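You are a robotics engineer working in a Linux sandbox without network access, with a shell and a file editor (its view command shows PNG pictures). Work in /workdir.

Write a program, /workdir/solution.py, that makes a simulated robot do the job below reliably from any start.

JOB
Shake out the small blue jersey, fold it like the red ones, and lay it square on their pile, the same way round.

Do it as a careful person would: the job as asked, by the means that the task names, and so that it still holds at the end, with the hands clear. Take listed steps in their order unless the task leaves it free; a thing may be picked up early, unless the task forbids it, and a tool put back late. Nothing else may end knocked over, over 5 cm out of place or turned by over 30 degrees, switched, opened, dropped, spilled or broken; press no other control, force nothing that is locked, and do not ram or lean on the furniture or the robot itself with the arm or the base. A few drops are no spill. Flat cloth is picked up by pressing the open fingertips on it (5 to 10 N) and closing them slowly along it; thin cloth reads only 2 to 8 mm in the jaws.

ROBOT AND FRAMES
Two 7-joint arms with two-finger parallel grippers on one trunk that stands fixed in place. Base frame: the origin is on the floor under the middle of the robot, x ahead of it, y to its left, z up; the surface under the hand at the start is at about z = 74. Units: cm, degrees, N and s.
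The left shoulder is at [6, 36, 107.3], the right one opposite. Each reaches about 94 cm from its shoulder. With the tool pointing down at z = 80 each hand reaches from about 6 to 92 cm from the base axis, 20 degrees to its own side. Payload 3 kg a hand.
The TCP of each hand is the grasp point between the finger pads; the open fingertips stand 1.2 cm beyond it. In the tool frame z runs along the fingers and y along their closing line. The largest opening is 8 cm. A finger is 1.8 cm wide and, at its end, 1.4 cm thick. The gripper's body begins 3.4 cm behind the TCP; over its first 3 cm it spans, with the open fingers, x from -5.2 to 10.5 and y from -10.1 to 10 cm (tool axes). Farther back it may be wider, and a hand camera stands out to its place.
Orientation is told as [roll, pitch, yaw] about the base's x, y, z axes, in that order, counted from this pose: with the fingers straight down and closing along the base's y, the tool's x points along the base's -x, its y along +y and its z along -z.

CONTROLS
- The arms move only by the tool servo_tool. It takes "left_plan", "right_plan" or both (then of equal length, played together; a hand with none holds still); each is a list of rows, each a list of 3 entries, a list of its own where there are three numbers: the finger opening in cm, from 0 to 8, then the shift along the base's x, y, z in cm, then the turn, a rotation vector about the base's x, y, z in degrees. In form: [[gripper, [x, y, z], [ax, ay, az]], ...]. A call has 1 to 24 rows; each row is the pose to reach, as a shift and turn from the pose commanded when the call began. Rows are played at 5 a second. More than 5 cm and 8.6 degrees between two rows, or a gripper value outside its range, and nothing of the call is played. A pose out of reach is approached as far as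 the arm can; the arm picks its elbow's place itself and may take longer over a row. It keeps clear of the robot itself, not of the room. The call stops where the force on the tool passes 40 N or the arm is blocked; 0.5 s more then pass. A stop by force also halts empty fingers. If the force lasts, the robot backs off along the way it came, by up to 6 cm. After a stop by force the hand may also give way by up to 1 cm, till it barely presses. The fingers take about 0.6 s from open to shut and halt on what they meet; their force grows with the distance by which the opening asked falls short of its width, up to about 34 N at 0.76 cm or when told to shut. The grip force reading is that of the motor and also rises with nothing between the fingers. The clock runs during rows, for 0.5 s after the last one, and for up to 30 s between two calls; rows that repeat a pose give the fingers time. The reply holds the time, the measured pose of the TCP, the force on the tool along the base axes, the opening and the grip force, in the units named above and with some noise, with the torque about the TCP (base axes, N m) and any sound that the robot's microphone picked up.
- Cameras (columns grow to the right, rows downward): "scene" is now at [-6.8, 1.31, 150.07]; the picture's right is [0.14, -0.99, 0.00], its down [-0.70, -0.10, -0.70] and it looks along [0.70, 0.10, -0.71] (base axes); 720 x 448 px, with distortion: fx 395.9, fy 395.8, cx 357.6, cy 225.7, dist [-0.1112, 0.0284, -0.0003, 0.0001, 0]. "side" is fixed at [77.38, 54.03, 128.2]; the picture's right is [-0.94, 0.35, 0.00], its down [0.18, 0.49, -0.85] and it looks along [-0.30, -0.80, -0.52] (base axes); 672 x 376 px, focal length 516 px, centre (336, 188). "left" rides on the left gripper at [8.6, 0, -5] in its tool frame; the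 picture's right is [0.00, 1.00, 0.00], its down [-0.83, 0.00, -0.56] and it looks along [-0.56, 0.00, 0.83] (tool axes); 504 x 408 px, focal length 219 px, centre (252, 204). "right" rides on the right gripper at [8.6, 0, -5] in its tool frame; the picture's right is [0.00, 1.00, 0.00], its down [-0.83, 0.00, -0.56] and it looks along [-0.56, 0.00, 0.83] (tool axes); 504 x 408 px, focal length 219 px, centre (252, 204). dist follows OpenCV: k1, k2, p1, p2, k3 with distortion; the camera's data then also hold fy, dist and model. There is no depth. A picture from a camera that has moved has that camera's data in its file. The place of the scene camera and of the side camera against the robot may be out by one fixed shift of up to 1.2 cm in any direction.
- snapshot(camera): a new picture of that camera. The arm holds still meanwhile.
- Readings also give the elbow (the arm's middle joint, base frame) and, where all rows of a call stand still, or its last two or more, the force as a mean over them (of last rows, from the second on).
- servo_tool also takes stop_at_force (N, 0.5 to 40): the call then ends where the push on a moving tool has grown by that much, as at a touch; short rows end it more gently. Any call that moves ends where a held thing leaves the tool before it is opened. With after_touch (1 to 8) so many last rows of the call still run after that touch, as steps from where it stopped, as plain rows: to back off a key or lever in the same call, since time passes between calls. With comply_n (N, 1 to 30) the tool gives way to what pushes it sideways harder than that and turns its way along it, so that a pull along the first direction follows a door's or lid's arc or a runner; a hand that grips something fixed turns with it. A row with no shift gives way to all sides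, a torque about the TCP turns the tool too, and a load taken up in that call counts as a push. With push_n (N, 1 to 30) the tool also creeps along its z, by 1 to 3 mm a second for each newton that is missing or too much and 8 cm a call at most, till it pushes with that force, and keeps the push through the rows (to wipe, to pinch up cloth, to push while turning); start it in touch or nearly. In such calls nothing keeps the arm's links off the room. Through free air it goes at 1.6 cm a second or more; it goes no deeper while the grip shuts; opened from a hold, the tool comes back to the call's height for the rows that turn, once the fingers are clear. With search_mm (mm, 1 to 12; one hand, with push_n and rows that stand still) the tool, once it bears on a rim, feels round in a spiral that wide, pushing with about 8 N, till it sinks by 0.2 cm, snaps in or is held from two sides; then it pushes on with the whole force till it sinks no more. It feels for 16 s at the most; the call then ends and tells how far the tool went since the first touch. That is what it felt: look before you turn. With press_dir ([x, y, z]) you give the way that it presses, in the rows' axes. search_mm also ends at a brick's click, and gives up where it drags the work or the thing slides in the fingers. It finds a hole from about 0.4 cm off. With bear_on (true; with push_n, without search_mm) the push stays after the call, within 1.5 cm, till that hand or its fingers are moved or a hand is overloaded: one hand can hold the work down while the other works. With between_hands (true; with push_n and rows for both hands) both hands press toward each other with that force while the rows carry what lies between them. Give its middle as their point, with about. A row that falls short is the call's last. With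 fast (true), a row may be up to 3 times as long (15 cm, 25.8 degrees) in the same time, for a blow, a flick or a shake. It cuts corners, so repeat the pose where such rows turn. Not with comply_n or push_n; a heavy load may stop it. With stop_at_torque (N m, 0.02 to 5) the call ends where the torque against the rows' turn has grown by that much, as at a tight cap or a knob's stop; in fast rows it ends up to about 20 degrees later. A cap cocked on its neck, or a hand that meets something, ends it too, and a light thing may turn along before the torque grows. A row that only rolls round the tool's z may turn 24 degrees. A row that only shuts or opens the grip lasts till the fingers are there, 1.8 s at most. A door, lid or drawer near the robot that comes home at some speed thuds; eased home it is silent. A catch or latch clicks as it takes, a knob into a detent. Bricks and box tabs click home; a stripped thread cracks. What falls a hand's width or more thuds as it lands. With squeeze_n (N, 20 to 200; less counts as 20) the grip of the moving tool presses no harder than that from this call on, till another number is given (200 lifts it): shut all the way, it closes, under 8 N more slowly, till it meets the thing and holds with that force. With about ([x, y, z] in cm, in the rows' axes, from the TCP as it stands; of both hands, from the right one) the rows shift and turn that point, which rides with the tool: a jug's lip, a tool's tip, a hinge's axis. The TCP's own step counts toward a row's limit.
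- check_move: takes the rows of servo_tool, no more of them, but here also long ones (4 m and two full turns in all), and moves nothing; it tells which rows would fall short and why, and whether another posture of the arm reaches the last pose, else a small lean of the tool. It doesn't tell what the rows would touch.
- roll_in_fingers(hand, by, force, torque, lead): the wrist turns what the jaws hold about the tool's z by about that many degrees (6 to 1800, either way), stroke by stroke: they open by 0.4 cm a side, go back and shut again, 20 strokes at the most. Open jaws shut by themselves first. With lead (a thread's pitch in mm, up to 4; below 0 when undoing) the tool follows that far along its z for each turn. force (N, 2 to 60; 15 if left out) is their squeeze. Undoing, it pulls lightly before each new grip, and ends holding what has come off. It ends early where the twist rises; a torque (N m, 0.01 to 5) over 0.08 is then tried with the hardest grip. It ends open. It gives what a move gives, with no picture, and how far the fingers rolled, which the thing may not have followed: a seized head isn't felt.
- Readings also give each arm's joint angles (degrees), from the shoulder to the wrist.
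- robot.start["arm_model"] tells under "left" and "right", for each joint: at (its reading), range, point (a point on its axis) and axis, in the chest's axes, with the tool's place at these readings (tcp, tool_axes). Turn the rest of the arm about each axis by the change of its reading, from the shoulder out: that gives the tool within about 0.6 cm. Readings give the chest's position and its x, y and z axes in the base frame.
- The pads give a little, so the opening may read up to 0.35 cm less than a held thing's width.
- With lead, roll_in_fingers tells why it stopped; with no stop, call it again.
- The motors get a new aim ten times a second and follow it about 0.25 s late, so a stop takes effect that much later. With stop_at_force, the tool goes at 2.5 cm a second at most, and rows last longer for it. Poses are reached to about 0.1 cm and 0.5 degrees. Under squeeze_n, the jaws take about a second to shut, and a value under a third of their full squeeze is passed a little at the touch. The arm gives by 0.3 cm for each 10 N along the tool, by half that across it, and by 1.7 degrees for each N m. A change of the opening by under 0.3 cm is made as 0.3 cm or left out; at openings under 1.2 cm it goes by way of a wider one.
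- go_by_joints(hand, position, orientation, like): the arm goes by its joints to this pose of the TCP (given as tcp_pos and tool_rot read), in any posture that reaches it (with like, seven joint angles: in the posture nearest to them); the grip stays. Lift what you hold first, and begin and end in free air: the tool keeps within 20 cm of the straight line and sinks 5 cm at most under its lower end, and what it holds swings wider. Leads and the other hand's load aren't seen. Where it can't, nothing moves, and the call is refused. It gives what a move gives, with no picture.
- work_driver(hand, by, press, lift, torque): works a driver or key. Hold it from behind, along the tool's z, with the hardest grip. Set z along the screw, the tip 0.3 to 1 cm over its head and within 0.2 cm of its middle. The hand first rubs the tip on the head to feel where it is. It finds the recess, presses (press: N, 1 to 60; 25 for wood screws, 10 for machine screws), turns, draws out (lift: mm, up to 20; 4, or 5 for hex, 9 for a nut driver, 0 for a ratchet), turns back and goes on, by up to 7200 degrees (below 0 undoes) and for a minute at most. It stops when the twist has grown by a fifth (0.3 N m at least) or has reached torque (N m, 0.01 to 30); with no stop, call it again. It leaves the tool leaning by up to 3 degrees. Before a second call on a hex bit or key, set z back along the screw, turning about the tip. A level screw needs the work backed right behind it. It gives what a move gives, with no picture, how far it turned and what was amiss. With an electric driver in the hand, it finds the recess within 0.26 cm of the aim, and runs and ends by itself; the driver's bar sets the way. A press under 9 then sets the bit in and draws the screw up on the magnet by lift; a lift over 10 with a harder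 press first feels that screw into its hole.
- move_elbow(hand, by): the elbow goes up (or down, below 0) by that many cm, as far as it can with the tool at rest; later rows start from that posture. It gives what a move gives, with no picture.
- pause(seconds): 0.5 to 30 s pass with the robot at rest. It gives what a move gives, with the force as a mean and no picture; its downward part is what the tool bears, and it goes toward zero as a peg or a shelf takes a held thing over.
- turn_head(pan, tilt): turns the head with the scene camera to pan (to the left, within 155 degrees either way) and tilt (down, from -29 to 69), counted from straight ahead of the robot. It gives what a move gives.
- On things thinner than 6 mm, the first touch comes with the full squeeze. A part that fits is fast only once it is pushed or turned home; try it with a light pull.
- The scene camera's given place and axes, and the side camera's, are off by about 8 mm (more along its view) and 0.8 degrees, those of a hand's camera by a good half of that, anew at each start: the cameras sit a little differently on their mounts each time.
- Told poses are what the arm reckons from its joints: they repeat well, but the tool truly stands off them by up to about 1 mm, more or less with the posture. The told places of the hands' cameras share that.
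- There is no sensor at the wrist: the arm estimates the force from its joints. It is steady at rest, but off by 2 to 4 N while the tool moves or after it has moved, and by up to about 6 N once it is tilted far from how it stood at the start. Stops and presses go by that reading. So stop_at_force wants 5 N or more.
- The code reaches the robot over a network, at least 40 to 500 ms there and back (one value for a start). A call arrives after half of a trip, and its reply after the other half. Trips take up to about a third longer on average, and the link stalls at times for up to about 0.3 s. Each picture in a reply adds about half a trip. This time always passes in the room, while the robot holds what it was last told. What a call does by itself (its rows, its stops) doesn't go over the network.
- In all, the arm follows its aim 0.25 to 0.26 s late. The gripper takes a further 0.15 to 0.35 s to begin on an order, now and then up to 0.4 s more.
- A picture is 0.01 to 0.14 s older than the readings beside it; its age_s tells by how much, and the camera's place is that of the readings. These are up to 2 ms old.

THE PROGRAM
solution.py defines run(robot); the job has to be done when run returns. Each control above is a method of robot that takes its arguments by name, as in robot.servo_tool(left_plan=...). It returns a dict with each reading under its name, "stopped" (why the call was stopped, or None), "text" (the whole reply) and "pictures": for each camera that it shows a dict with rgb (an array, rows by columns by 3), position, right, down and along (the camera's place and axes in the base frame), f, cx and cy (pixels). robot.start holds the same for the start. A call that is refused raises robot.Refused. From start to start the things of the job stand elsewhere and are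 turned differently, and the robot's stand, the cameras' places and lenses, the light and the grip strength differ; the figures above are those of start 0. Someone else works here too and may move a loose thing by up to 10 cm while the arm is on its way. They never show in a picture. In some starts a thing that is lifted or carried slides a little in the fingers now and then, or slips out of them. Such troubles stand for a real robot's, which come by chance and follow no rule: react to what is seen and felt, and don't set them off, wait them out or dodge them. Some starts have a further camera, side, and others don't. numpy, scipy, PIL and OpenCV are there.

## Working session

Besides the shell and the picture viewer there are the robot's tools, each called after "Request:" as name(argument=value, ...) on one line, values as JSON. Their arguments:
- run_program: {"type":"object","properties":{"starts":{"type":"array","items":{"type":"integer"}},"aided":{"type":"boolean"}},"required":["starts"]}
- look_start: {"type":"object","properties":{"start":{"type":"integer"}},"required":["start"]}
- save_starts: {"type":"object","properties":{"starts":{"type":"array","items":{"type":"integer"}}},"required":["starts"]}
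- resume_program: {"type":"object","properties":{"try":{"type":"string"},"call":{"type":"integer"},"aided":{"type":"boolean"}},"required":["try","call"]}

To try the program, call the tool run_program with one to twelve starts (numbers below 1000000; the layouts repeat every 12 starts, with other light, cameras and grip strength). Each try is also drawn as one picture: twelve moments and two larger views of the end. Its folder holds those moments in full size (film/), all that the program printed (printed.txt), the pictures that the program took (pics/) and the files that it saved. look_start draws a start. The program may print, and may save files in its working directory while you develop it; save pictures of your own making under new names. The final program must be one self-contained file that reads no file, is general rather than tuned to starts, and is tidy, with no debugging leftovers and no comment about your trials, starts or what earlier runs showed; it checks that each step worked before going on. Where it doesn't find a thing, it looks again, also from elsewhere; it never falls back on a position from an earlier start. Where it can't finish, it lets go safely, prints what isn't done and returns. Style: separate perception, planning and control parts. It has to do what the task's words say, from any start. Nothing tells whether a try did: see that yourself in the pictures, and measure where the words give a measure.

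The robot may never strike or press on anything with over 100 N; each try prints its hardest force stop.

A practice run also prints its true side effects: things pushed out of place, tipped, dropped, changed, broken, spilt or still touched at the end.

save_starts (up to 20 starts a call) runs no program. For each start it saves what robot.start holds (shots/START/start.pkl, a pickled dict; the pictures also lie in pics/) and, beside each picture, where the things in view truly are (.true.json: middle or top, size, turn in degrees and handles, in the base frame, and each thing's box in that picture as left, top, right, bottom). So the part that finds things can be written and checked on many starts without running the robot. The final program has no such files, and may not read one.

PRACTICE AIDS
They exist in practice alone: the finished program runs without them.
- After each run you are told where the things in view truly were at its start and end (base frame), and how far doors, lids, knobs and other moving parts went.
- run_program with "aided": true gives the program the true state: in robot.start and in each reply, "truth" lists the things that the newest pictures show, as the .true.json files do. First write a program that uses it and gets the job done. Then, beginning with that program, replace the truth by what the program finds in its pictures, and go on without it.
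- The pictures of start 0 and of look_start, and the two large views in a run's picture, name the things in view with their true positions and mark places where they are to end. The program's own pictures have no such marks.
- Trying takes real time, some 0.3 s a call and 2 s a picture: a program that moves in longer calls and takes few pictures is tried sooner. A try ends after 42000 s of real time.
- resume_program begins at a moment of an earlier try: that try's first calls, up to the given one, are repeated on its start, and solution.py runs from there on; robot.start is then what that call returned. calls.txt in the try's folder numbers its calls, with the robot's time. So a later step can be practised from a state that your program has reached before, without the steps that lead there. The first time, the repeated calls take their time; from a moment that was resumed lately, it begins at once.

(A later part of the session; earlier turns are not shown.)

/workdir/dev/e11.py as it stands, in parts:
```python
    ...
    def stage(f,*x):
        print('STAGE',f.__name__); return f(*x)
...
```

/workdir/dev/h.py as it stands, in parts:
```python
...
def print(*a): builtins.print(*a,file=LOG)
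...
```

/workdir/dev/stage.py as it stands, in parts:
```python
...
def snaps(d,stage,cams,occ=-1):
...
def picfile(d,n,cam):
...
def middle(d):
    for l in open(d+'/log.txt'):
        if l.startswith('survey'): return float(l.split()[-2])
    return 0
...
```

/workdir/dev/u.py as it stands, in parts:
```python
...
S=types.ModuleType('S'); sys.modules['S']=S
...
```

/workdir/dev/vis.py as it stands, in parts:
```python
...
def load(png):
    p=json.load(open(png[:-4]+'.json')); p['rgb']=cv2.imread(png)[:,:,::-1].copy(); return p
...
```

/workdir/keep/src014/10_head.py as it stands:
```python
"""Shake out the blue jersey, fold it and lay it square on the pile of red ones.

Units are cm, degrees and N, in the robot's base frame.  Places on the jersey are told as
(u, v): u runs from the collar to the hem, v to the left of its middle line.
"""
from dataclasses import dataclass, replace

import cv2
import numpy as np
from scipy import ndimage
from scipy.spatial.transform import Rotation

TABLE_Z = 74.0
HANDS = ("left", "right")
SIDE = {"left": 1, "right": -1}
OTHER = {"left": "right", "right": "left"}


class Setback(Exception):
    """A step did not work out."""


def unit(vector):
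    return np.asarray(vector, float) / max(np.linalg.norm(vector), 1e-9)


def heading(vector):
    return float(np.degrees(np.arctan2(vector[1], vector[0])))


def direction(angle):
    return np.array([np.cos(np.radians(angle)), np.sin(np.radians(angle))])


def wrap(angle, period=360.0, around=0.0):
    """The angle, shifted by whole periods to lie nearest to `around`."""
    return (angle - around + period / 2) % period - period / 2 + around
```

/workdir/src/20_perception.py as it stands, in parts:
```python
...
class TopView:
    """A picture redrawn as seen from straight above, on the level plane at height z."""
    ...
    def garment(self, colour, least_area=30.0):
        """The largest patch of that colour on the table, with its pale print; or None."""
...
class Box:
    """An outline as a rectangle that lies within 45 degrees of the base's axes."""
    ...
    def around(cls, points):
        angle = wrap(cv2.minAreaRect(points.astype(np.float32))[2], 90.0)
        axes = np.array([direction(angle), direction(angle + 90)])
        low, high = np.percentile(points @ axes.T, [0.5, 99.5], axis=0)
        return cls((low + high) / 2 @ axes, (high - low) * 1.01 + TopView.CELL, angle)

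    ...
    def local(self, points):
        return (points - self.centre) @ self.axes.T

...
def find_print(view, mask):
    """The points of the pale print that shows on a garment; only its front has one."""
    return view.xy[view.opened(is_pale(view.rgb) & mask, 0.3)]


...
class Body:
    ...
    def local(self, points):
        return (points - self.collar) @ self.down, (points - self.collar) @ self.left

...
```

View /workdir/view/a.png

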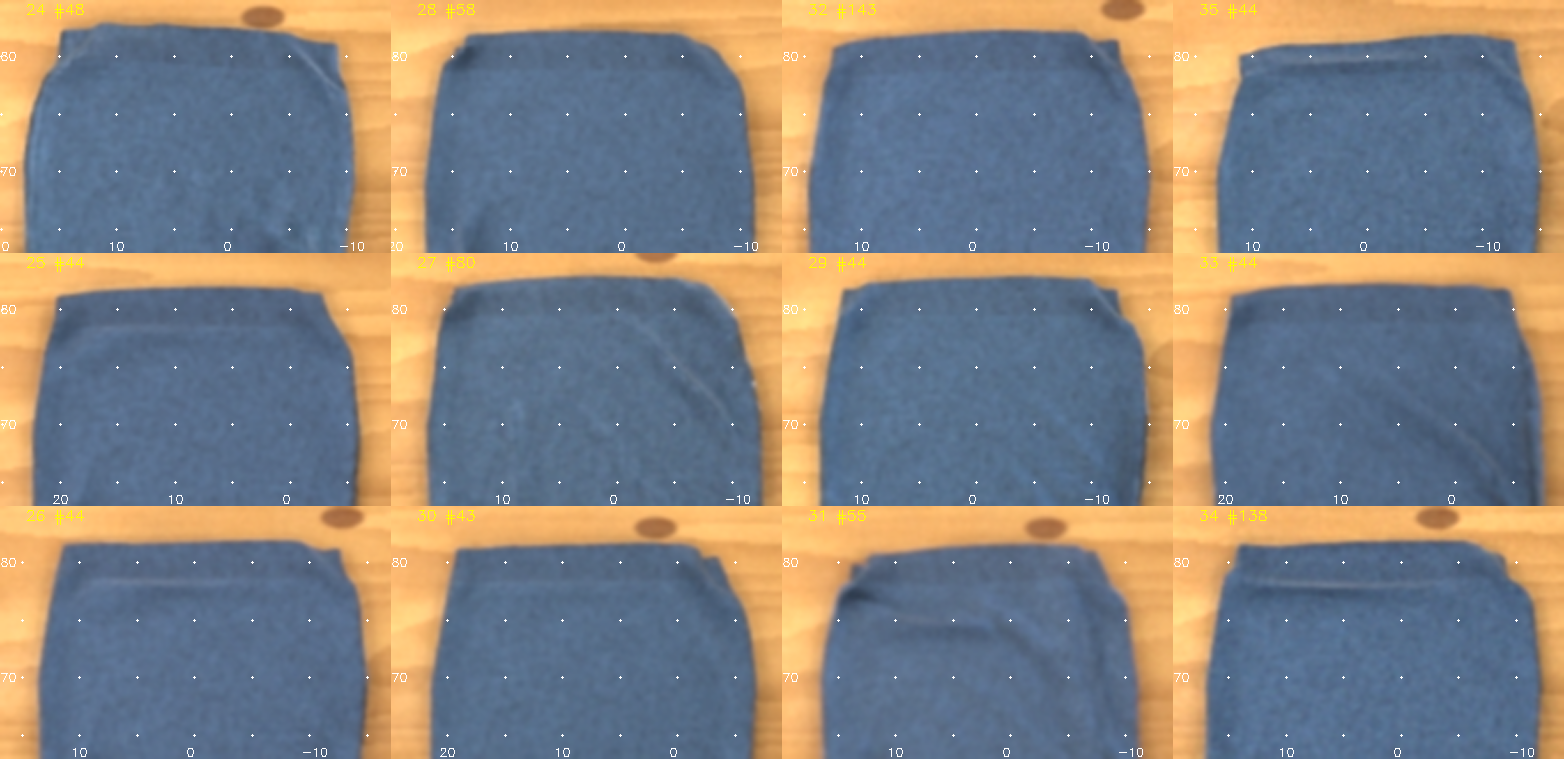

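View /workdir/view/b.png

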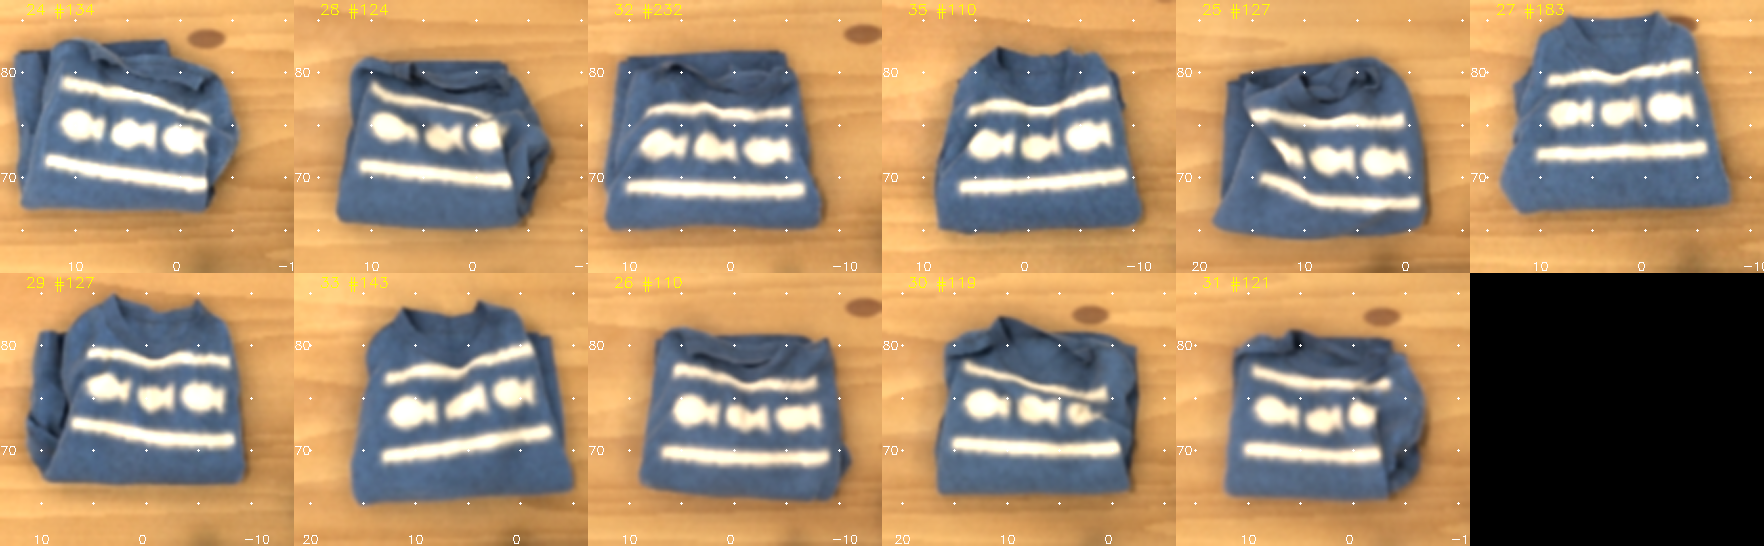

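```bash
cd /workdir; grep -n '^P' -A3 keep/src014/30_planning.py; sed -n '/def plan_tuck/,/def plan_half/p;/class SleevePlan/,/^def /p' keep/src014/30_planning.py | head -90; sed -n '/def tuck_sides/,/def fetch_pile/p' keep/src014/50_job.py; grep -h 'tucked\|^sleeve\|^edge' keep/014/{13,19,20,21}/log.txt | cut -c1-250
```

```text
    def tuck_sides(self, points, u):
        for hand in ("right", "left"):
            self.tuck_side(hand, u, SIDE[hand] * self.body.edge(points, SIDE[hand], u - 1, u + 2), 8.0)

    def fold_sleeves(self, cuffs):
        width = self.pile.size[1] - 1.0
        edge = self.fold_sleeve("left", cuffs["left"], width / 2)
        self.fold_sleeve("right", cuffs["right"], width - edge)

    def fold_sleeve(self, hand, cuff, target):
        """Spreads a sleeve and folds it over the back, till the body's edge is `target` from the middle line."""
        body, side = self.body, SIDE[hand]
        ahead = heading(body.down)
        self.clear_way(hand)
        if P['cuff'] == "along":
            self.arms.pinch({hand: Spot(cuff.at(1.8), wrap(heading(cuff.inward) + 90, 180.0, ahead + 20 * side), 3.2, cuff.inward)}, TABLE_Z + 1.5)
            rest, over, last, out, reach = -32, 35, 65, 31.0, 10
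        else:
            self.arms.pinch({hand: across_end(hand, cuff, 2.5)}, TABLE_Z + 1.5)
            rest, over, last, out, reach = -125, -205, -200, 29.5, 8
        self.arms.carry({hand: [to(z=ON_CLOTH + 4),
                                to(body.at(7, side * out), ON_CLOTH + 6.5, ahead + side * (rest + 40), UPRIGHT),
                                to(body.at(20.5, side * out), ON_CLOTH + 7, ahead + side * rest, UPRIGHT)]})
        self.arms.carry({hand: [to(body.at(20.5, side * 22), ON_CLOTH + 14, ahead + side * (3 * rest + over) / 4, UPRIGHT),
                                to(body.at(20, side * 10), ON_CLOTH + 17, ahead + side * (rest + over) / 2, UPRIGHT),
                                to(body.at(19, -side * reach), ON_CLOTH + 5, ahead + side * over, UPRIGHT)]}, step=3.5, turn=8.4)
        for _ in range(4):
            scene = TopView(self.arms.snapshot("scene"), TABLE_Z + 1.0, body.at(16, 0))
            points = scene.xy[scene.garment(is_blue)] + self.scene_shift
            edge = side * body.edge(points, side, 6, 14)
            print('fold', hand, reach, edge, target, self.profile(points)[hand == "right"])
            if edge < target + 0.3 or reach >= 16:
                break
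            reach = min(16, reach + 1.8 * (edge - target))
            self.arms.carry({hand: [to(body.at(19, -side * reach), ON_CLOTH + 4, lean=UPRIGHT)]}, step=2)
        shoulder = np.array([4.5, 3.5])
        arm = np.array([19, -reach]) - shoulder
        way = direction(-np.degrees(np.arcsin(7.8 / (np.linalg.norm(arm) + 1))))
        half = shoulder + (np.linalg.norm(arm) + 0.3) * unit(unit(arm) + way)
        end = shoulder + (np.linalg.norm(arm) + 1) * way
        self.arms.carry({hand: [to(body.at(half[0], side * half[1]), ON_CLOTH + 4, lean=UPRIGHT),
                                to(body.at(end[0], side * end[1]), ON_CLOTH + 1.6, ahead + side * last, UPRIGHT)]}, step=3)
        if P['cuff'] == "along":
            end = end + 3 * way
            self.arms.move({hand: [to(grip=2.5), to(body.at(end[0], side * end[1]), ON_CLOTH + 1.8), to(z=ON_CLOTH + 9)]})
        else:
            self.arms.release([hand], 4.0)
        return edge

    def trim_sides(self):
        points = self.see_strip('sleeves')
        body = self.body
        middle = sum(body.edge(points, side, 5, 15) for side in (1, -1)) / 2
        done = False
        for hand in ("right", "left"):
            side = SIDE[hand]
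            us = np.arange(19.0, body.length - 2.0)
            edges = [side * body.edge(points, side, u - 1, u + 2) for u in us]
            k = int(np.argmax(edges))
            print('widest', hand, us[k], edges[k] - side * middle)
            if edges[k] - side * middle > 10.1:
                self.tuck_side(hand, us[k], edges[k], 8.3 + side * middle)
                done = True
        return self.see_strip('trimmed') if done else points

    def fold_in_half(self, points):
        """Carries the collar over onto the hem, which turns the front up."""
        body = self.body
        middle = sum(body.edge(points, side, 5, 15) for side in (1, -1)) / 2
        v = {hand: middle + SIDE[hand] * 6.3 for hand in HANDS}
        grip = P['col_u']
        spots = {hand: side_by_side(hand, body.at(grip, v[hand]), body.down, P['col_w']) for hand in HANDS}
        back = 0.0
        while P['way'] == "purse" and not all(self.arms.reaches(hand, [*body.at(body.length - back, v[hand]), ON_CLOTH],
                                                                spots[hand].lean - 14 * body.down) for hand in HANDS):
            back += 0.5
        print('back', back)
        self.arms.pinch(spots, TABLE_Z + 2.0)
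        start, end = grip - back, body.length - back - grip - 0.7 + P['over']
        radius = (end - start) / 2
        arc = [(start + radius * (1 - np.cos(a)), 1.8 * a / np.pi + 0.85 * radius * np.sin(a)) for a in np.radians([30, 60, 90, 120, 150, 180])]
        if back:
            arc = [(grip, 1.0), (start, 1.0)] + arc
        self.arms.carry({hand: [to(body.at(u, v[hand]), ON_CLOTH + h, lean=spots[hand].lean) for u, h in arc] for hand in HANDS}, step=3.0)
        self.arms.move({hand: [to(grip=2.5), to(body.at(end + 4, v[hand]), ON_CLOTH + 2.2), to(z=ON_CLOTH + 9)] for hand in HANDS}, step=2.5)
        return body.at(0.75 * body.length - back, middle)

    def see_packet(self, xy, z=TABLE_Z + 1.2):
        view, mask = self.see_jersey(xy, 32, z)
        packet = Box.around(view.xy[mask])
        print('packet', packet, 'fill', view.area(mask) / packet.size.prod(), 'print', print_area(view, mask))
        return packet

    # ---- stacking

    def push_pile(self, way, shift, laden=False, twist=0.0):
        near, push, away = plan_push("right", self.pile, way, shift, laden, self.arms.reaches, twist)
        self.arms.travel({"right": near, "left": [park("left", self.middle + 8)]})
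        self.arms.move({"right": push}, step=3.0)
        self.arms.move({"right": away})
        self.pile = Box(self.pile.centre + shift, self.pile.size, self.home.yaw)

    def push_straight(self, axis, goal, **options):
        """Pushes the pile along one of its axes until it is level with `goal`."""
        axis = self.home.axes[axis]
        shift = ((goal - self.pile.centre) @ axis) * axis
        self.push_pile(unit(shift), shift, **options)

    def fetch_pile(self, packet):
tucked [[22.5, 20.4, 18.2, 16.3, 14.0, 11.7, 11.0, 9.8, 8.5, 8.2, 8.1], [-19.8, -19.1, -18.2, -16.9, -15.2, -12.0, -10.9, -10.0, -8.1, -7.4, -6.5]]
tucked [[21.8, 18.7, 17.3, 15.4, 13.1, 11.5, 10.8, 9.7, 8.3, 8.4, 8.3], [-18.4, -17.7, -16.7, -15.6, -13.5, -11.2, -10.6, -9.7, -7.9, -7.2, -6.5]]
tucked [[22.9, 21.3, 19.4, 17.6, 15.5, 10.6, 9.4, 8.9, 8.5, 8.0, 7.6], [-17.9, -16.7, -16.4, -14.8, -11.5, -9.8, -8.6, -7.3, -6.9, -6.6, -6.2]]
tucked [[27.0, 21.9, 19.6, 17.8, 15.7, 11.0, 9.6, 8.5, 8.1, 7.6, 7.3], [-20.7, -19.1, -17.0, -15.0, -12.9, -11.6, -10.8, -9.9, -8.8, -8.4, -7.9]]
```

```bash
cd /workdir; for k in 31 32; do grep -B7 'Setback: stopped in row 2[2]* (.*held thing' keep/019/$k/log.txt | grep -v '^       ' | sed 's/J\[[^]]*\] E\[[^]]*\]//g' | cut -c1-250; echo; done; for k in $(seq 24 35); do grep '^  #' keep/019/$k/log.txt | grep -o 't=[0-9.]* r=[0-9]*' | tail -1; done | xargs
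cat > /tmp/t10.py <<'E'
exec(open('/workdir/dev/stage.py').read())
for k in range(24,34):
    d=f'/workdir/keep/019/{k}'; m=middle(d); top_=float([l for l in open(d+'/log.txt') if l.startswith('survey')][0].split()[-4])
    out=[]
    for st,z,x in (('see_packet',75.6,74),('see_stack',top_+2,47)):
        s=snaps(d,st,('left','right'),0); v=S.TopView(load(picfile(d,*s[-1])),z,(x,m)); mask=v.garment(S.is_blue); b=S.Box.around(v.xy[mask]); pr=b.local(S.find_print(v,mask))
        lo,hi=np.percentile(pr,[1,99],axis=0); pb=S.Box.around(S.find_print(v,mask))
        out.append(f"{st}: size{b.size} area {len(pr)*.04:.0f} mid{(lo+hi)/2} ext{hi-lo} yaw {pb.yaw-b.yaw:.0f} far {b.size[0]/2-hi[0]:.1f}")
    print(k,*out,sep='  |  ')
s=snaps(d,'survey',('left','right')); v=S.TopView(load(picfile(d,*s[2])),top_-1.4,(62,-36)); mask=v.garment(S.is_red); b=S.Box.around(v.xy[mask]); pr=b.local(S.find_print(v,mask)); lo,hi=np.percentile(pr,[1,99],axis=0); print('red',len(pr)*.04,(lo+hi)/2,hi-lo,b.size[0]/2-hi[0])
E
python3 /tmp/t10.py
```

```text
  #16 t=23.1 r=61 n=2 L [ 52.  39. 106.] [  0.  -0. -90.] F[-0.2 -1.6  0.2] w8.01 g0.0  
  #17 t=26.4 r=69 n=12 R [65.6 10.1 85.5] [  0.  -0. -38.] F[-1.   0.   1.2] w3.52 g0.1  
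  #18 t=27.6 r=81 n=2 R [65.5 10.1 78.3] [  0.   0. -37.] F[-0.4 -0.1  1.9] w3.52 g0.1  
  #19 t=30.0 r=173 n=8 R [65.7 10.1 75.9] [  0.   0. -37.] F[-0.7  0.7  3.3] w3.52 g0.1  stopped in row 7 (right hand): the force on the tool changed by as much as was asked; the commanded pose now lies on the row's line, as far along as t
  #20 t=36.2 r=559 n=2 R [65.6 10.1 75.9] [  0.   0. -38.] F[0.5 0.9 5.2] w0.88 g7.0  
  -> take_an_end right
  #21 t=41.5 r=802 n=24 R [ 52.3  14.8 136.6] [-14. -16.  89.] F[-0.5 -1.5  0.7] w0.0 g11.8  stopped in row 22 (right hand): the held thing left the tool; the commanded pose is now the measured one
Setback: stopped in row 22 (right hand): the held thing left the tool; the commanded pose is now the measured one.

  #35 t=55.7 r=1604 n=8 L [60.3  6.2 84. ] [  0.  -0. -47.] F[1.7 0.  2.9] w2.95 g0.0  R [ 59.4 -15.8  83.9] [-0.  0. 43.] F[-0.1 -0.1 -0.1] w3.04 g0.1  
  #36 t=57.0 r=1620 n=2 L [60.3  6.3 76.7] [  0.   0. -47.] F[-0.4  0.4  0.8] w2.95 g0.0  R [ 59.5 -15.7  76.7] [-0.  0. 43.] F[-0.6  0.7  0.9] w3.04 g0.0  
  #37 t=58.5 r=1671 n=5 L [60.3  6.3 75.5] [  0.   0. -47.] F[-0.5 -1.3  2. ] w2.95 g0.0  stopped in row 5 (left hand): the force on the tool changed by as much as was asked; the commanded pose now lies on the row's line, as far along as th
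  #38 t=60.0 r=1722 n=5 R [ 59.5 -15.6  75.5] [-0. -0. 43.] F[0.3 0.1 2.4] w2.92 g0.0  stopped in row 5 (right hand): the force on the tool changed by as much as was asked; the commanded pose now lies on the row's line, as far along as t
  #39 t=65.8 r=1935 n=2 L [60.4  6.2 75.5] [  0.  -0. -47.] F[-0.5 -1.2  5. ] w0.2 g5.6  R [ 59.5 -15.6  75.4] [ 0. -0. 43.] F[-0.7  1.9  5.7] w0.26 g8.6  
  #40 t=71.3 r=2111 n=24 L [75.9 11.  77.7] [ -0.   0. -45.] F[-1.1 -1.6  0. ] w0.2 g5.0  R [ 76.  -11.   77.6] [ 0.  0. 45.] F[-0.1 -0.4  0.1] w0.26 g7.7  
  #41 t=72.3 r=2153 n=2 L [79.  10.9 76.2] [  0.   0. -45.] F[-0.7 -1.3  0.8] w0.0 g0.2  R [ 79.  -10.9  76.2] [-0. -0. 45.] F[-0.8  0.7  0.6] w0.26 g8.1  stopped in row 2 (left hand): the held thing left the tool; the commanded pose is now the measu
Setback: stopped in row 2 (left hand): the held thing left the tool; the commanded pose is now the measured one.

t=480.5 r=10189 t=335.9 r=7568 t=282.9 r=6503 t=486.1 r=9198 t=323.6 r=7928 t=326.4 r=7686 t=303.5 r=7117 t=364.3 r=7743 t=503.3 r=9456 t=351.9 r=7712 t=332.3 r=7437 t=300.1 r=8256
24  |  see_packet: size[15.8 20.7] area 76 mid[-0.9 -0.5] ext[10.3 14.6] yaw -11 far 3.7  |  see_stack: size[17.  20.2] area 81 mid[-1.  -1.2] ext[10.2 15.4] yaw -9 far 4.4
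25  |  see_packet: size[16.4 19.1] area 74 mid[-1.  -1.3] ext[ 9.9 14.9] yaw -4 far 4.3  |  see_stack: size[18.2 19.4] area 75 mid[-0.7 -1.3] ext[ 9.5 14.5] yaw 0 far 5.1
26  |  see_packet: size[15.3 18.8] area 79 mid[-0.4 -0.1] ext[ 9.2 15. ] yaw -3 far 3.4  |  see_stack: size[17.  19.8] area 84 mid[-1.2 -0. ] ext[ 9.2 15.2] yaw -1 far 5.1
27  |  see_packet: size[18.  20.5] area 76 mid[ 0.1 -0.7] ext[ 9.1 15.2] yaw 4 far 4.3  |  see_stack: size[17.6 20. ] area 81 mid[ 0.1 -0.8] ext[ 9.4 14.8] yaw 1 far 4.0
28  |  see_packet: size[15.6 19. ] area 64 mid[0.6 0.6] ext[ 8.9 13.7] yaw -7 far 2.8  |  see_stack: size[16.6 18.9] area 70 mid[-0.1  0.2] ext[ 8.9 13.7] yaw -3 far 3.9
29  |  see_packet: size[17. 20.] area 72 mid[-0.6 -1.7] ext[ 9.4 14.6] yaw -3 far 4.4  |  see_stack: size[16.7 20.1] area 76 mid[-0.2 -1.7] ext[ 8.9 14.7] yaw -0 far 4.1
30  |  see_packet: size[16.  18.6] area 67 mid[-0.3  0.1] ext[ 8.6 15.2] yaw -8 far 4.0  |  see_stack: size[16.5 19.6] area 77 mid[-0.3  0.2] ext[ 9.2 14.9] yaw -5 far 4.0
31  |  see_packet: size[15.3 17.9] area 66 mid[-0.1  0.9] ext[ 8.6 12.8] yaw -3 far 3.4  |  see_stack: size[15.9 19.4] area 73 mid[-0.4  0.9] ext[ 9.1 13.4] yaw -3 far 3.7
32  |  see_packet: size[16.6 19.8] area 80 mid[-1.  -0.3] ext[ 9. 16.] yaw -3 far 4.8  |  see_stack: size[16.9 19.3] area 80 mid[-1.2 -0.5] ext[ 9.  14.7] yaw -0 far 5.2
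33  |  see_packet: size[17.7 20.1] area 80 mid[-0.  -0.7] ext[10.3 15.2] yaw 9 far 3.8  |  see_stack: size[17.2 19.4] area 82 mid[-0.3 -0. ] ext[10.2 14.6] yaw 7 far 3.8
red 62.84 [-1.5  0.2] [ 9.2 15.1] 5.787000000000081
```

```bash
cd /workdir; ls; ls src dev keep; wc -l src/*.py
```

```text
__pycache__
dev
keep
pics
runs
shots
solution.py
src
start0
view
dev:
e1.py
e10.py
e11.py
e12.py
e13.py
e2.py
e3.py
e4.py
e5.py
e6.py
e7.py
e8.py
e9.py
h.py
lg.sh
lib.py
mk.sh
mk2.sh
mock.py
o.py
sheet.py
stage.py
u.py
vis.py
w.py

keep:
009
012
014
019
src012
src014
src018

src:
10_head.py
20_perception.py
30_planning.py
40_control.py
50_job.py
   52 src/10_head.py
  345 src/20_perception.py
  245 src/30_planning.py
  175 src/40_control.py
  378 src/50_job.py
 1195 total
## Plan after 008 (one-hand carry by fold edge collapses packet, sleeves fall out; one 55 N stop, cause unknown, maybe hands too close)
P3-slide: H-far (hem far, collar near, face down; truth cuff 1 in RIGHT hand). e=table near edge. state A laid toward robot, fold line x_f=max(e+5,37); hem corners partial lift, lay toward far; cuffs->sleeve folds (closed loop w/ scene cam, end v~-8, apex<=19); hem corners in; collar fold (small pinch near collar tips; top pinch leaves hook folded back!); push pile to near strip in line; 2 hands slide packet fold-edge-first up onto pile; push pile back (<1cm). Disclose pile move in final answer.
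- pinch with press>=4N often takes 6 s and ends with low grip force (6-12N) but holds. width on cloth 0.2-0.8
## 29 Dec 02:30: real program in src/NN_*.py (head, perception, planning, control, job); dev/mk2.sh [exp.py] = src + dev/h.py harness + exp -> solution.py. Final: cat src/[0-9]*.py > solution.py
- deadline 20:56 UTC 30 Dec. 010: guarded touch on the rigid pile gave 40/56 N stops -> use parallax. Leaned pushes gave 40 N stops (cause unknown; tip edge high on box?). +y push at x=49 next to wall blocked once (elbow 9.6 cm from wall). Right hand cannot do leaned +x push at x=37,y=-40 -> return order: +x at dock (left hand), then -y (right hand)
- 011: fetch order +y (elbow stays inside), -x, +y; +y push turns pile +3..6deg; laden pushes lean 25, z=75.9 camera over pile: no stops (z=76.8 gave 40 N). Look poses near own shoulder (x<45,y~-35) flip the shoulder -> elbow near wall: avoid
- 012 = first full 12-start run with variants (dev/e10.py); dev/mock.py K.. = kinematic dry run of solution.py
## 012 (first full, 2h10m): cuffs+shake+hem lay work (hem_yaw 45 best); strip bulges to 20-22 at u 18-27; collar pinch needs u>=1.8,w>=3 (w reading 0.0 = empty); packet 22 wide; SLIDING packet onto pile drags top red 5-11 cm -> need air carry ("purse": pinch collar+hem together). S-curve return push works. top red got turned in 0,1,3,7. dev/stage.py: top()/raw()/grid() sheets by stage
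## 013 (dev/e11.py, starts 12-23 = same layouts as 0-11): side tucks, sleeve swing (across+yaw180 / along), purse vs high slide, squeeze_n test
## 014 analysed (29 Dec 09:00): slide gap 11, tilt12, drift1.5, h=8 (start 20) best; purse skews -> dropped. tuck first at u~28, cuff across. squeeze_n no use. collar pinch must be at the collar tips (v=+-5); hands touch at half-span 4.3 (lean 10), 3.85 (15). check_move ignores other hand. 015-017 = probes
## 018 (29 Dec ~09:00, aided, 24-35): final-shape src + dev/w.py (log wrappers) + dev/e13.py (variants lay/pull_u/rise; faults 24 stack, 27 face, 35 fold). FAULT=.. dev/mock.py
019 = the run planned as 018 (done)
```

```bash
cd /workdir; cat src/10_head.py src/20_perception.py
```

```text
"""Shake out the blue jersey, fold it and lay it square on the pile of red ones.

The hands take the jersey by its cuffs, shake it and lay it on its front.  They fold in the sides
and the sleeves, and carry the collar over onto the hem.  Only one hand reaches the pile where it
stands, so the pile is slid up to the folded jersey, takes it on, and is slid back to its place.

Units are cm, degrees and N, in the robot's base frame.  Places on the jersey are told as
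(u, v): u runs from the collar to the hem, v to the left of its middle line.
"""
from contextlib import suppress
from dataclasses import dataclass, replace

import cv2
import numpy as np
from scipy import ndimage
from scipy.spatial.transform import Rotation

TABLE_Z = 74.0
HANDS = ("left", "right")
SIDE = {"left": 1, "right": -1}
OTHER = {"left": "right", "right": "left"}


class Setback(Exception):
    """A step did not work out."""


class FaceUp(Setback):
    """The jersey lies flat, but on its back."""


def require(condition, trouble):
    if not condition:
        raise Setback(trouble)


def unit(vector):
    return np.asarray(vector, float) / max(np.linalg.norm(vector), 1e-9)


def heading(vector):
    return float(np.degrees(np.arctan2(vector[1], vector[0])))


def direction(angle):
    return np.array([np.cos(np.radians(angle)), np.sin(np.radians(angle))])


def wrap(angle, period=360.0, around=0.0):
    """The angle, shifted by whole periods to lie nearest to `around`."""
    return (angle - around + period / 2) % period - period / 2 + around


# ============================================================================ perception

def project(picture, points):
    """Pixel places of points in the base frame, and whether they lie before the camera."""
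    offset = np.asarray(points, float) - picture["position"]
    depth = offset @ np.asarray(picture["along"])
    x = offset @ np.asarray(picture["right"]) / np.maximum(depth, 1e-3)
    y = offset @ np.asarray(picture["down"]) / np.maximum(depth, 1e-3)
    k1, k2, p1, p2, k3 = picture.get("dist", np.zeros(5))
    r2 = np.minimum(x * x + y * y, 2.5)
    radial = 1 + r2 * (k1 + r2 * (k2 + r2 * k3))
    column = x * radial + 2 * p1 * x * y + p2 * (r2 + 2 * x * x)
    row = y * radial + p1 * (r2 + 2 * y * y) + 2 * p2 * x * y
    return (picture["cx"] + picture["f"] * column,
            picture["cy"] + picture.get("fy", picture["f"]) * row, depth > 1)


def is_blue(rgb):
    r, g, b = np.moveaxis(rgb, -1, 0)
    total = r + g + b + 20
    return ((b - r) / total > 0.04) & ((b - g) / total > 0.025)


def is_red(rgb):
    r, g, b = np.moveaxis(rgb, -1, 0)
    return (r > 25) & (g < 0.58 * r) & (g - b < 0.3 * (r - b))


def is_pale(rgb):
    r, g, b = np.moveaxis(rgb, -1, 0)
    return (b > 0.58 * r) & (r > 0.9 * b) & (r > 85)


def is_wood(rgb):
    r, g, b = np.moveaxis(rgb, -1, 0)
    return (r > 35) & (b < 0.6 * r) & (g > 0.58 * r) & (g - b > 0.3 * (r - b))


class TopView:
    """A picture redrawn as seen from straight above, on the level plane at height z."""

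    CELL = 0.2
    WOOD = np.array([140.0, 103.0, 62.0])      # colours are balanced so that the table has this one

    def __init__(self, picture, z, centre, reach=(40, 50)):
        self.picture = picture
        xs = centre[0] + np.arange(-reach[0], reach[0], self.CELL)
        ys = centre[1] + np.arange(-reach[1], reach[1], self.CELL)
        self.xy = np.stack(np.meshgrid(xs, ys, indexing="ij"), axis=-1)
        column, row, ahead = project(picture, np.dstack([self.xy, np.full(self.xy.shape[:2], z)]))
        height, width = picture["rgb"].shape[:2]
        self.seen = ahead & (column >= 0) & (column < width - 1) & (row >= 0) & (row < height - 1)
        self.rgb = cv2.remap(np.asarray(picture["rgb"], np.float32), column.astype(np.float32),
                             row.astype(np.float32), cv2.INTER_LINEAR)
        self.rgb = cv2.GaussianBlur(self.rgb, (0, 0), 0.8) * self.seen[..., None]
        wood = is_wood(self.rgb)
        if self.area(wood) > 100:
            self.rgb *= self.WOOD / np.median(self.rgb[wood], axis=0)

    def disk(self, radius):
        size = 2 * int(round(radius / self.CELL)) + 1
        return cv2.getStructuringElement(cv2.MORPH_ELLIPSE, (size, size))

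    def opened(self, mask, radius):
        return cv2.morphologyEx(mask.astype(np.uint8), cv2.MORPH_OPEN, self.disk(radius)) > 0

    def closed(self, mask, radius):
        return cv2.morphologyEx(mask.astype(np.uint8), cv2.MORPH_CLOSE, self.disk(radius)) > 0

    def area(self, mask):
        return mask.sum() * self.CELL ** 2

    def patches(self, mask, least_area):
        """The connected parts of a mask, largest first."""
        labels, _ = ndimage.label(mask)
        areas = np.bincount(labels.ravel())[1:] * self.CELL ** 2
        return [labels == i + 1 for i in np.argsort(-areas) if areas[i] >= least_area]

    def garment(self, colour, least_area=30.0):
        """The largest patch of that colour on the table, with its pale print; or None."""
        plain = self.opened(colour(self.rgb), 0.2)
        wood = is_wood(self.rgb)
        pale = cv2.dilate(is_pale(self.rgb).astype(np.uint8), self.disk(0.6)) > 0
        whole = plain | (self.closed(plain, 2.5) & pale)
        for patch in self.patches(self.opened(whole, 0.4), least_area):
            rim = (cv2.dilate(patch.astype(np.uint8), self.disk(3.0)) > 0) & ~patch & self.seen
            if wood[rim].mean() > 0.35 or is_red(self.rgb)[rim].mean() > 0.1:
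                return ndimage.binary_fill_holes(patch)
        return None


@dataclass
class Box:
    """An outline as a rectangle that lies within 45 degrees of the base's axes."""

    centre: np.ndarray
    size: np.ndarray
    yaw: float

    @classmethod
    def around(cls, points):
        angle = wrap(cv2.minAreaRect(points.astype(np.float32))[2], 90.0)
        axes = np.array([direction(angle), direction(angle + 90)])
        low, high = np.percentile(points @ axes.T, [0.5, 99.5], axis=0)
        return cls((low + high) / 2 @ axes, (high - low) * 1.01 + TopView.CELL, angle)

    @property
    def axes(self):
        return np.array([direction(self.yaw), direction(self.yaw + 90)])

    def at(self, along, across):
        """The point that lies so far from the middle along the box's axes."""
        return self.centre + np.array([along, across]) @ self.axes

    def local(self, points):
        return (points - self.centre) @ self.axes.T

    def overhang(self, points):
        """How far the points reach beyond each of the four sides; below 0 where they fall short."""
        low, high = np.percentile(self.local(points), [0.2, 99.8], axis=0)
        return np.append(-low, high) - np.tile(self.size / 2, 2)

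    def jut(self, points):
        """How far anything sticks out beyond the main line of the side that it is on."""
        local, juts = self.local(points), []
        for axis in (0, 1):
            lanes = np.round(local[:, 1 - axis])
            for side in (1, -1):
                rim = [np.max(side * local[lanes == lane, axis]) for lane in np.unique(lanes)]
                juts.append(np.max(rim) - np.median(rim))
        return max(juts)


def outline(view, mask):
    """The rim of a mask as points 0.25 cm apart, counter-clockwise."""
    contours = cv2.findContours(mask.astype(np.uint8), cv2.RETR_EXTERNAL, cv2.CHAIN_APPROX_NONE)[0]
    cells = max(contours, key=len)[:, 0]
    rim = ndimage.gaussian_filter1d(view.xy[cells[:, 1], cells[:, 0]], 1.5, axis=0, mode="wrap")
    if np.sum(rim[:, 0] * np.roll(rim[:, 1], -1) - rim[:, 1] * np.roll(rim[:, 0], -1)) < 0:
        rim = rim[::-1]
    run = np.append(0, np.cumsum(np.linalg.norm(np.diff(rim, axis=0), axis=1)))
    even = np.arange(0, run[-1], 0.25)
    return np.stack([np.interp(even, run, rim[:, 0]), np.interp(even, run, rim[:, 1])], axis=-1)


@dataclass
class End:
    """A free end of cloth: its tip and the direction from there into the cloth."""

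    tip: np.ndarray
    inward: np.ndarray

    def at(self, depth):
        return self.tip + depth * self.inward


def find_lobes(view, mask):
    """Ends that peep out from under a heap, the plainest first.

    Such an end shows as a small bulge beside a notch in the rim, away from the heap's corners.
    """
    rim = outline(view, mask)
    fine, middle, coarse = (ndimage.gaussian_filter1d(rim, width / 0.25, axis=0, mode="wrap")
                            for width in (0.5, 1.5, 3.0))
    ahead = np.roll(coarse, -1, axis=0) - np.roll(coarse, 1, axis=0)
    inward = np.stack([-ahead[:, 1], ahead[:, 0]], axis=-1) / np.linalg.norm(ahead, axis=1)[:, None]
    bulge = np.sum((middle - fine) * inward, axis=1)
    bend = np.sum((coarse - middle) * inward, axis=1)
    notch = np.maximum(0.01, ndimage.maximum_filter1d(-bulge, 33, mode="wrap"))
    score = bulge * notch / np.maximum(0.5, bend) ** 2
    peaks = np.flatnonzero(score == ndimage.maximum_filter1d(score, 25, mode="wrap"))
    lobes = []
    for peak in peaks[np.argsort(-score[peaks])]:
        near = np.arange(peak - 5, peak + 6) % len(rim)
        crest = near[np.argmax(bend[near])]
        lobes.append(End(middle[crest], inward[crest]))
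    return lobes


def find_end(points, how_far_out):
    """The end of a strip of cloth, at the points that lie farthest out."""
    tip = points[how_far_out > how_far_out.max() - 1.5].mean(axis=0)
    for _ in range(3):
        near = points[np.linalg.norm(points - tip, axis=1) < 8]
        inward = unit(near.mean(axis=0) - tip)
        depth = (near - tip) @ inward
        rim = np.percentile(depth, 2)
        last = depth < rim + 2.5
        tip = near[last].mean(axis=0) + (rim - depth[last].mean()) * inward
    return End(tip, inward)


def find_slender_end(view, mask, side=0):
    """The end of the longest narrow strip that lies off the rest of the cloth, or None.

    With `side`, only strips on the left (1) or on the right (-1) count.
    """
    bulk = view.opened(mask, 4.5)
    if not bulk.any():
        return None
    points = view.xy[mask]
    away = ndimage.distance_transform_edt(~bulk)[mask] * view.CELL
    away[side * (points[:, 1] - points[:, 1].mean()) < 0] = 0
    return find_end(points, away) if away.max() > 7 else None


def find_table_edge(view, y):
    """The x of the table's near edge, about that y."""
    strip = np.abs(view.xy[0, :, 1] - y) < 12
    bare = is_wood(view.rgb)[:, strip].mean(axis=1) > 0.25
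    require(bare.any(), "the table is not to be seen")
    runs, _ = ndimage.label(bare)
    return view.xy[runs == np.argmax(np.bincount(runs)[1:]) + 1, 0, 0].min()


def find_height(pictures, xy):
    """The z at which two pictures from different places agree about what lies around xy."""
    heights = np.arange(TABLE_Z, TABLE_Z + 16, 0.2)
    likeness = [np.corrcoef([TopView(picture, z, xy, (6, 6)).rgb[..., 1].ravel() for picture in pictures])[0, 1]
                for z in heights]
    return heights[np.nanargmax(likeness)]


def find_print(view, mask):
    """The points of the pale print that shows on a garment; only its front has one."""
    return view.xy[view.opened(is_pale(view.rgb) & mask, 0.3)]


def shows_front(view, mask):
    return len(find_print(view, mask)) * view.CELL ** 2 > 30


def find_collar_side(view, mask):
    """The way from a folded garment's middle to its collar, where the print leaves most room."""
    return unit(view.xy[mask].mean(axis=0) - find_print(view, mask).mean(axis=0))


def find_hem_corners(points):
    """The two corners at the far end, by the hand on their side."""
    points = points[points[:, 0] > np.percentile(points[:, 0], 99) - 8]
    corners = {}
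    for hand in HANDS:
        out = points @ unit((1, SIDE[hand]))
        corners[hand] = points[out > out.max() - 0.3].mean(axis=0)
    return corners


@dataclass
class Body:
    """The frame of a jersey that lies flat: the middle of its collar, and the way to its hem."""

    collar: np.ndarray
    down: np.ndarray
    length: float

    @classmethod
    def find(cls, points):
        """The frame of a jersey whose hem lies away from the robot."""
        corners = find_hem_corners(points)
        hem = cls((corners["left"] + corners["right"]) / 2,
                  direction(heading(corners["left"] - corners["right"]) - 90), 0.0)
        middles = [hem.at(u, hem.middle(points, u, u + 1)) for u in np.arange(-14.0, -1.0)]
        waist = np.mean(middles, axis=0)
        rough = cls(waist, unit(hem.down + unit(middles[-1] - middles[0])), 0.0)
        collar = np.mean(list(rough.collar_tips(points).values()), axis=0)
        return cls(collar, unit(waist - collar), 0.0).remeasured(points)

    @property
    def left(self):
        return np.array([-self.down[1], self.down[0]])

    def at(self, u, v):
        return self.collar + u * self.down + v * self.left

    def local(self, points):
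        return (points - self.collar) @ self.down, (points - self.collar) @ self.left

    def collar_tips(self, points):
        """The two points of the neckline, by the hand on their side."""
        u, v = self.local(points)
        tips = {}
        for hand in HANDS:
            lane = np.abs(v - 5 * SIDE[hand]) < 3
            require(lane.any(), "the collar is not to be seen")
            tips[hand] = points[lane & (u < u[lane].min() + 0.5)].mean(axis=0)
        return tips

    def remeasured(self, points):
        """The same middle line, with the collar and the hem where the points have them."""
        first = np.mean([self.local(tip)[0] for tip in self.collar_tips(points).values()])
        u, v = self.local(points)
        return Body(self.at(first, 0), self.down, np.percentile(u[np.abs(v) < 7], 99.6) - first)

    def edge(self, points, side, first, last):
        """How far the cloth's edge on that side lies from the middle line, between two u."""
        u, v = self.local(points)
        return float(np.median([np.max(side * v[np.abs(u - at) < 0.5], initial=0)
                                for at in np.arange(first, last)]))

    def middle(self, points, first, last):
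        """The v halfway between the cloth's two edges, between two u."""
        return (self.edge(points, 1, first, last) - self.edge(points, -1, first, last)) / 2

    def widest(self, points, side, first):
        """The u, from `first` on, where the edge on that side lies farthest out, and how far."""
        places = np.arange(first, self.length - 2.0)
        edges = [self.edge(points, side, u - 1, u + 2) for u in places]
        return places[np.argmax(edges)], max(edges)

    def find_cuff(self, points, side):
        """The end of the sleeve that lies off the body on that side."""
        points = points[side * self.local(points)[1] > 0]
        u, v = self.local(points)
        sleeve = (side * v > 16.5) | ((side * v > 8) & (u < 0))
        require(sleeve.sum() * TopView.CELL ** 2 > 8, "a sleeve is hidden")
        return find_end(points, np.where(sleeve, np.hypot(u - 9, v - side * 12), 0))


def find_fold_flaw(view, mask, pile, shortest):
    """What is amiss with a folded jersey, compared with those on the pile; or None."""
    points = view.xy[mask]
    packet = Box.around(points)
    longer, wider = packet.size - pile.size
    if not (shortest < longer < 2.5 and -1.5 < wider < 2.5):
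        return "the jersey is not folded to the size of the red ones"
    if view.area(mask) < 0.87 * packet.size.prod() or abs(packet.yaw - pile.yaw) > 12:
        return "the jersey is not folded square"
    if packet.jut(points) > 1.5:
        return "a part of the jersey sticks out"
    if not shows_front(view, mask):
        return "the jersey's front is not on top"
    return None


def find_stack_flaw(view, mask, pile, pile_z):
    """What is amiss with the way that the folded jersey lies on the pile; or None."""
    if np.abs(pile.overhang(view.xy[mask])).max() > 2.2:
        return "the jersey does not lie square on the pile"
    below = TopView(view.picture, pile_z, pile.centre, (20, 20))
    red = below.xy[below.opened(is_red(below.rgb), 0.4)]
    if len(red) and pile.overhang(red).max() > 2.2:
        return "the red jerseys have slid apart"
    return None
```

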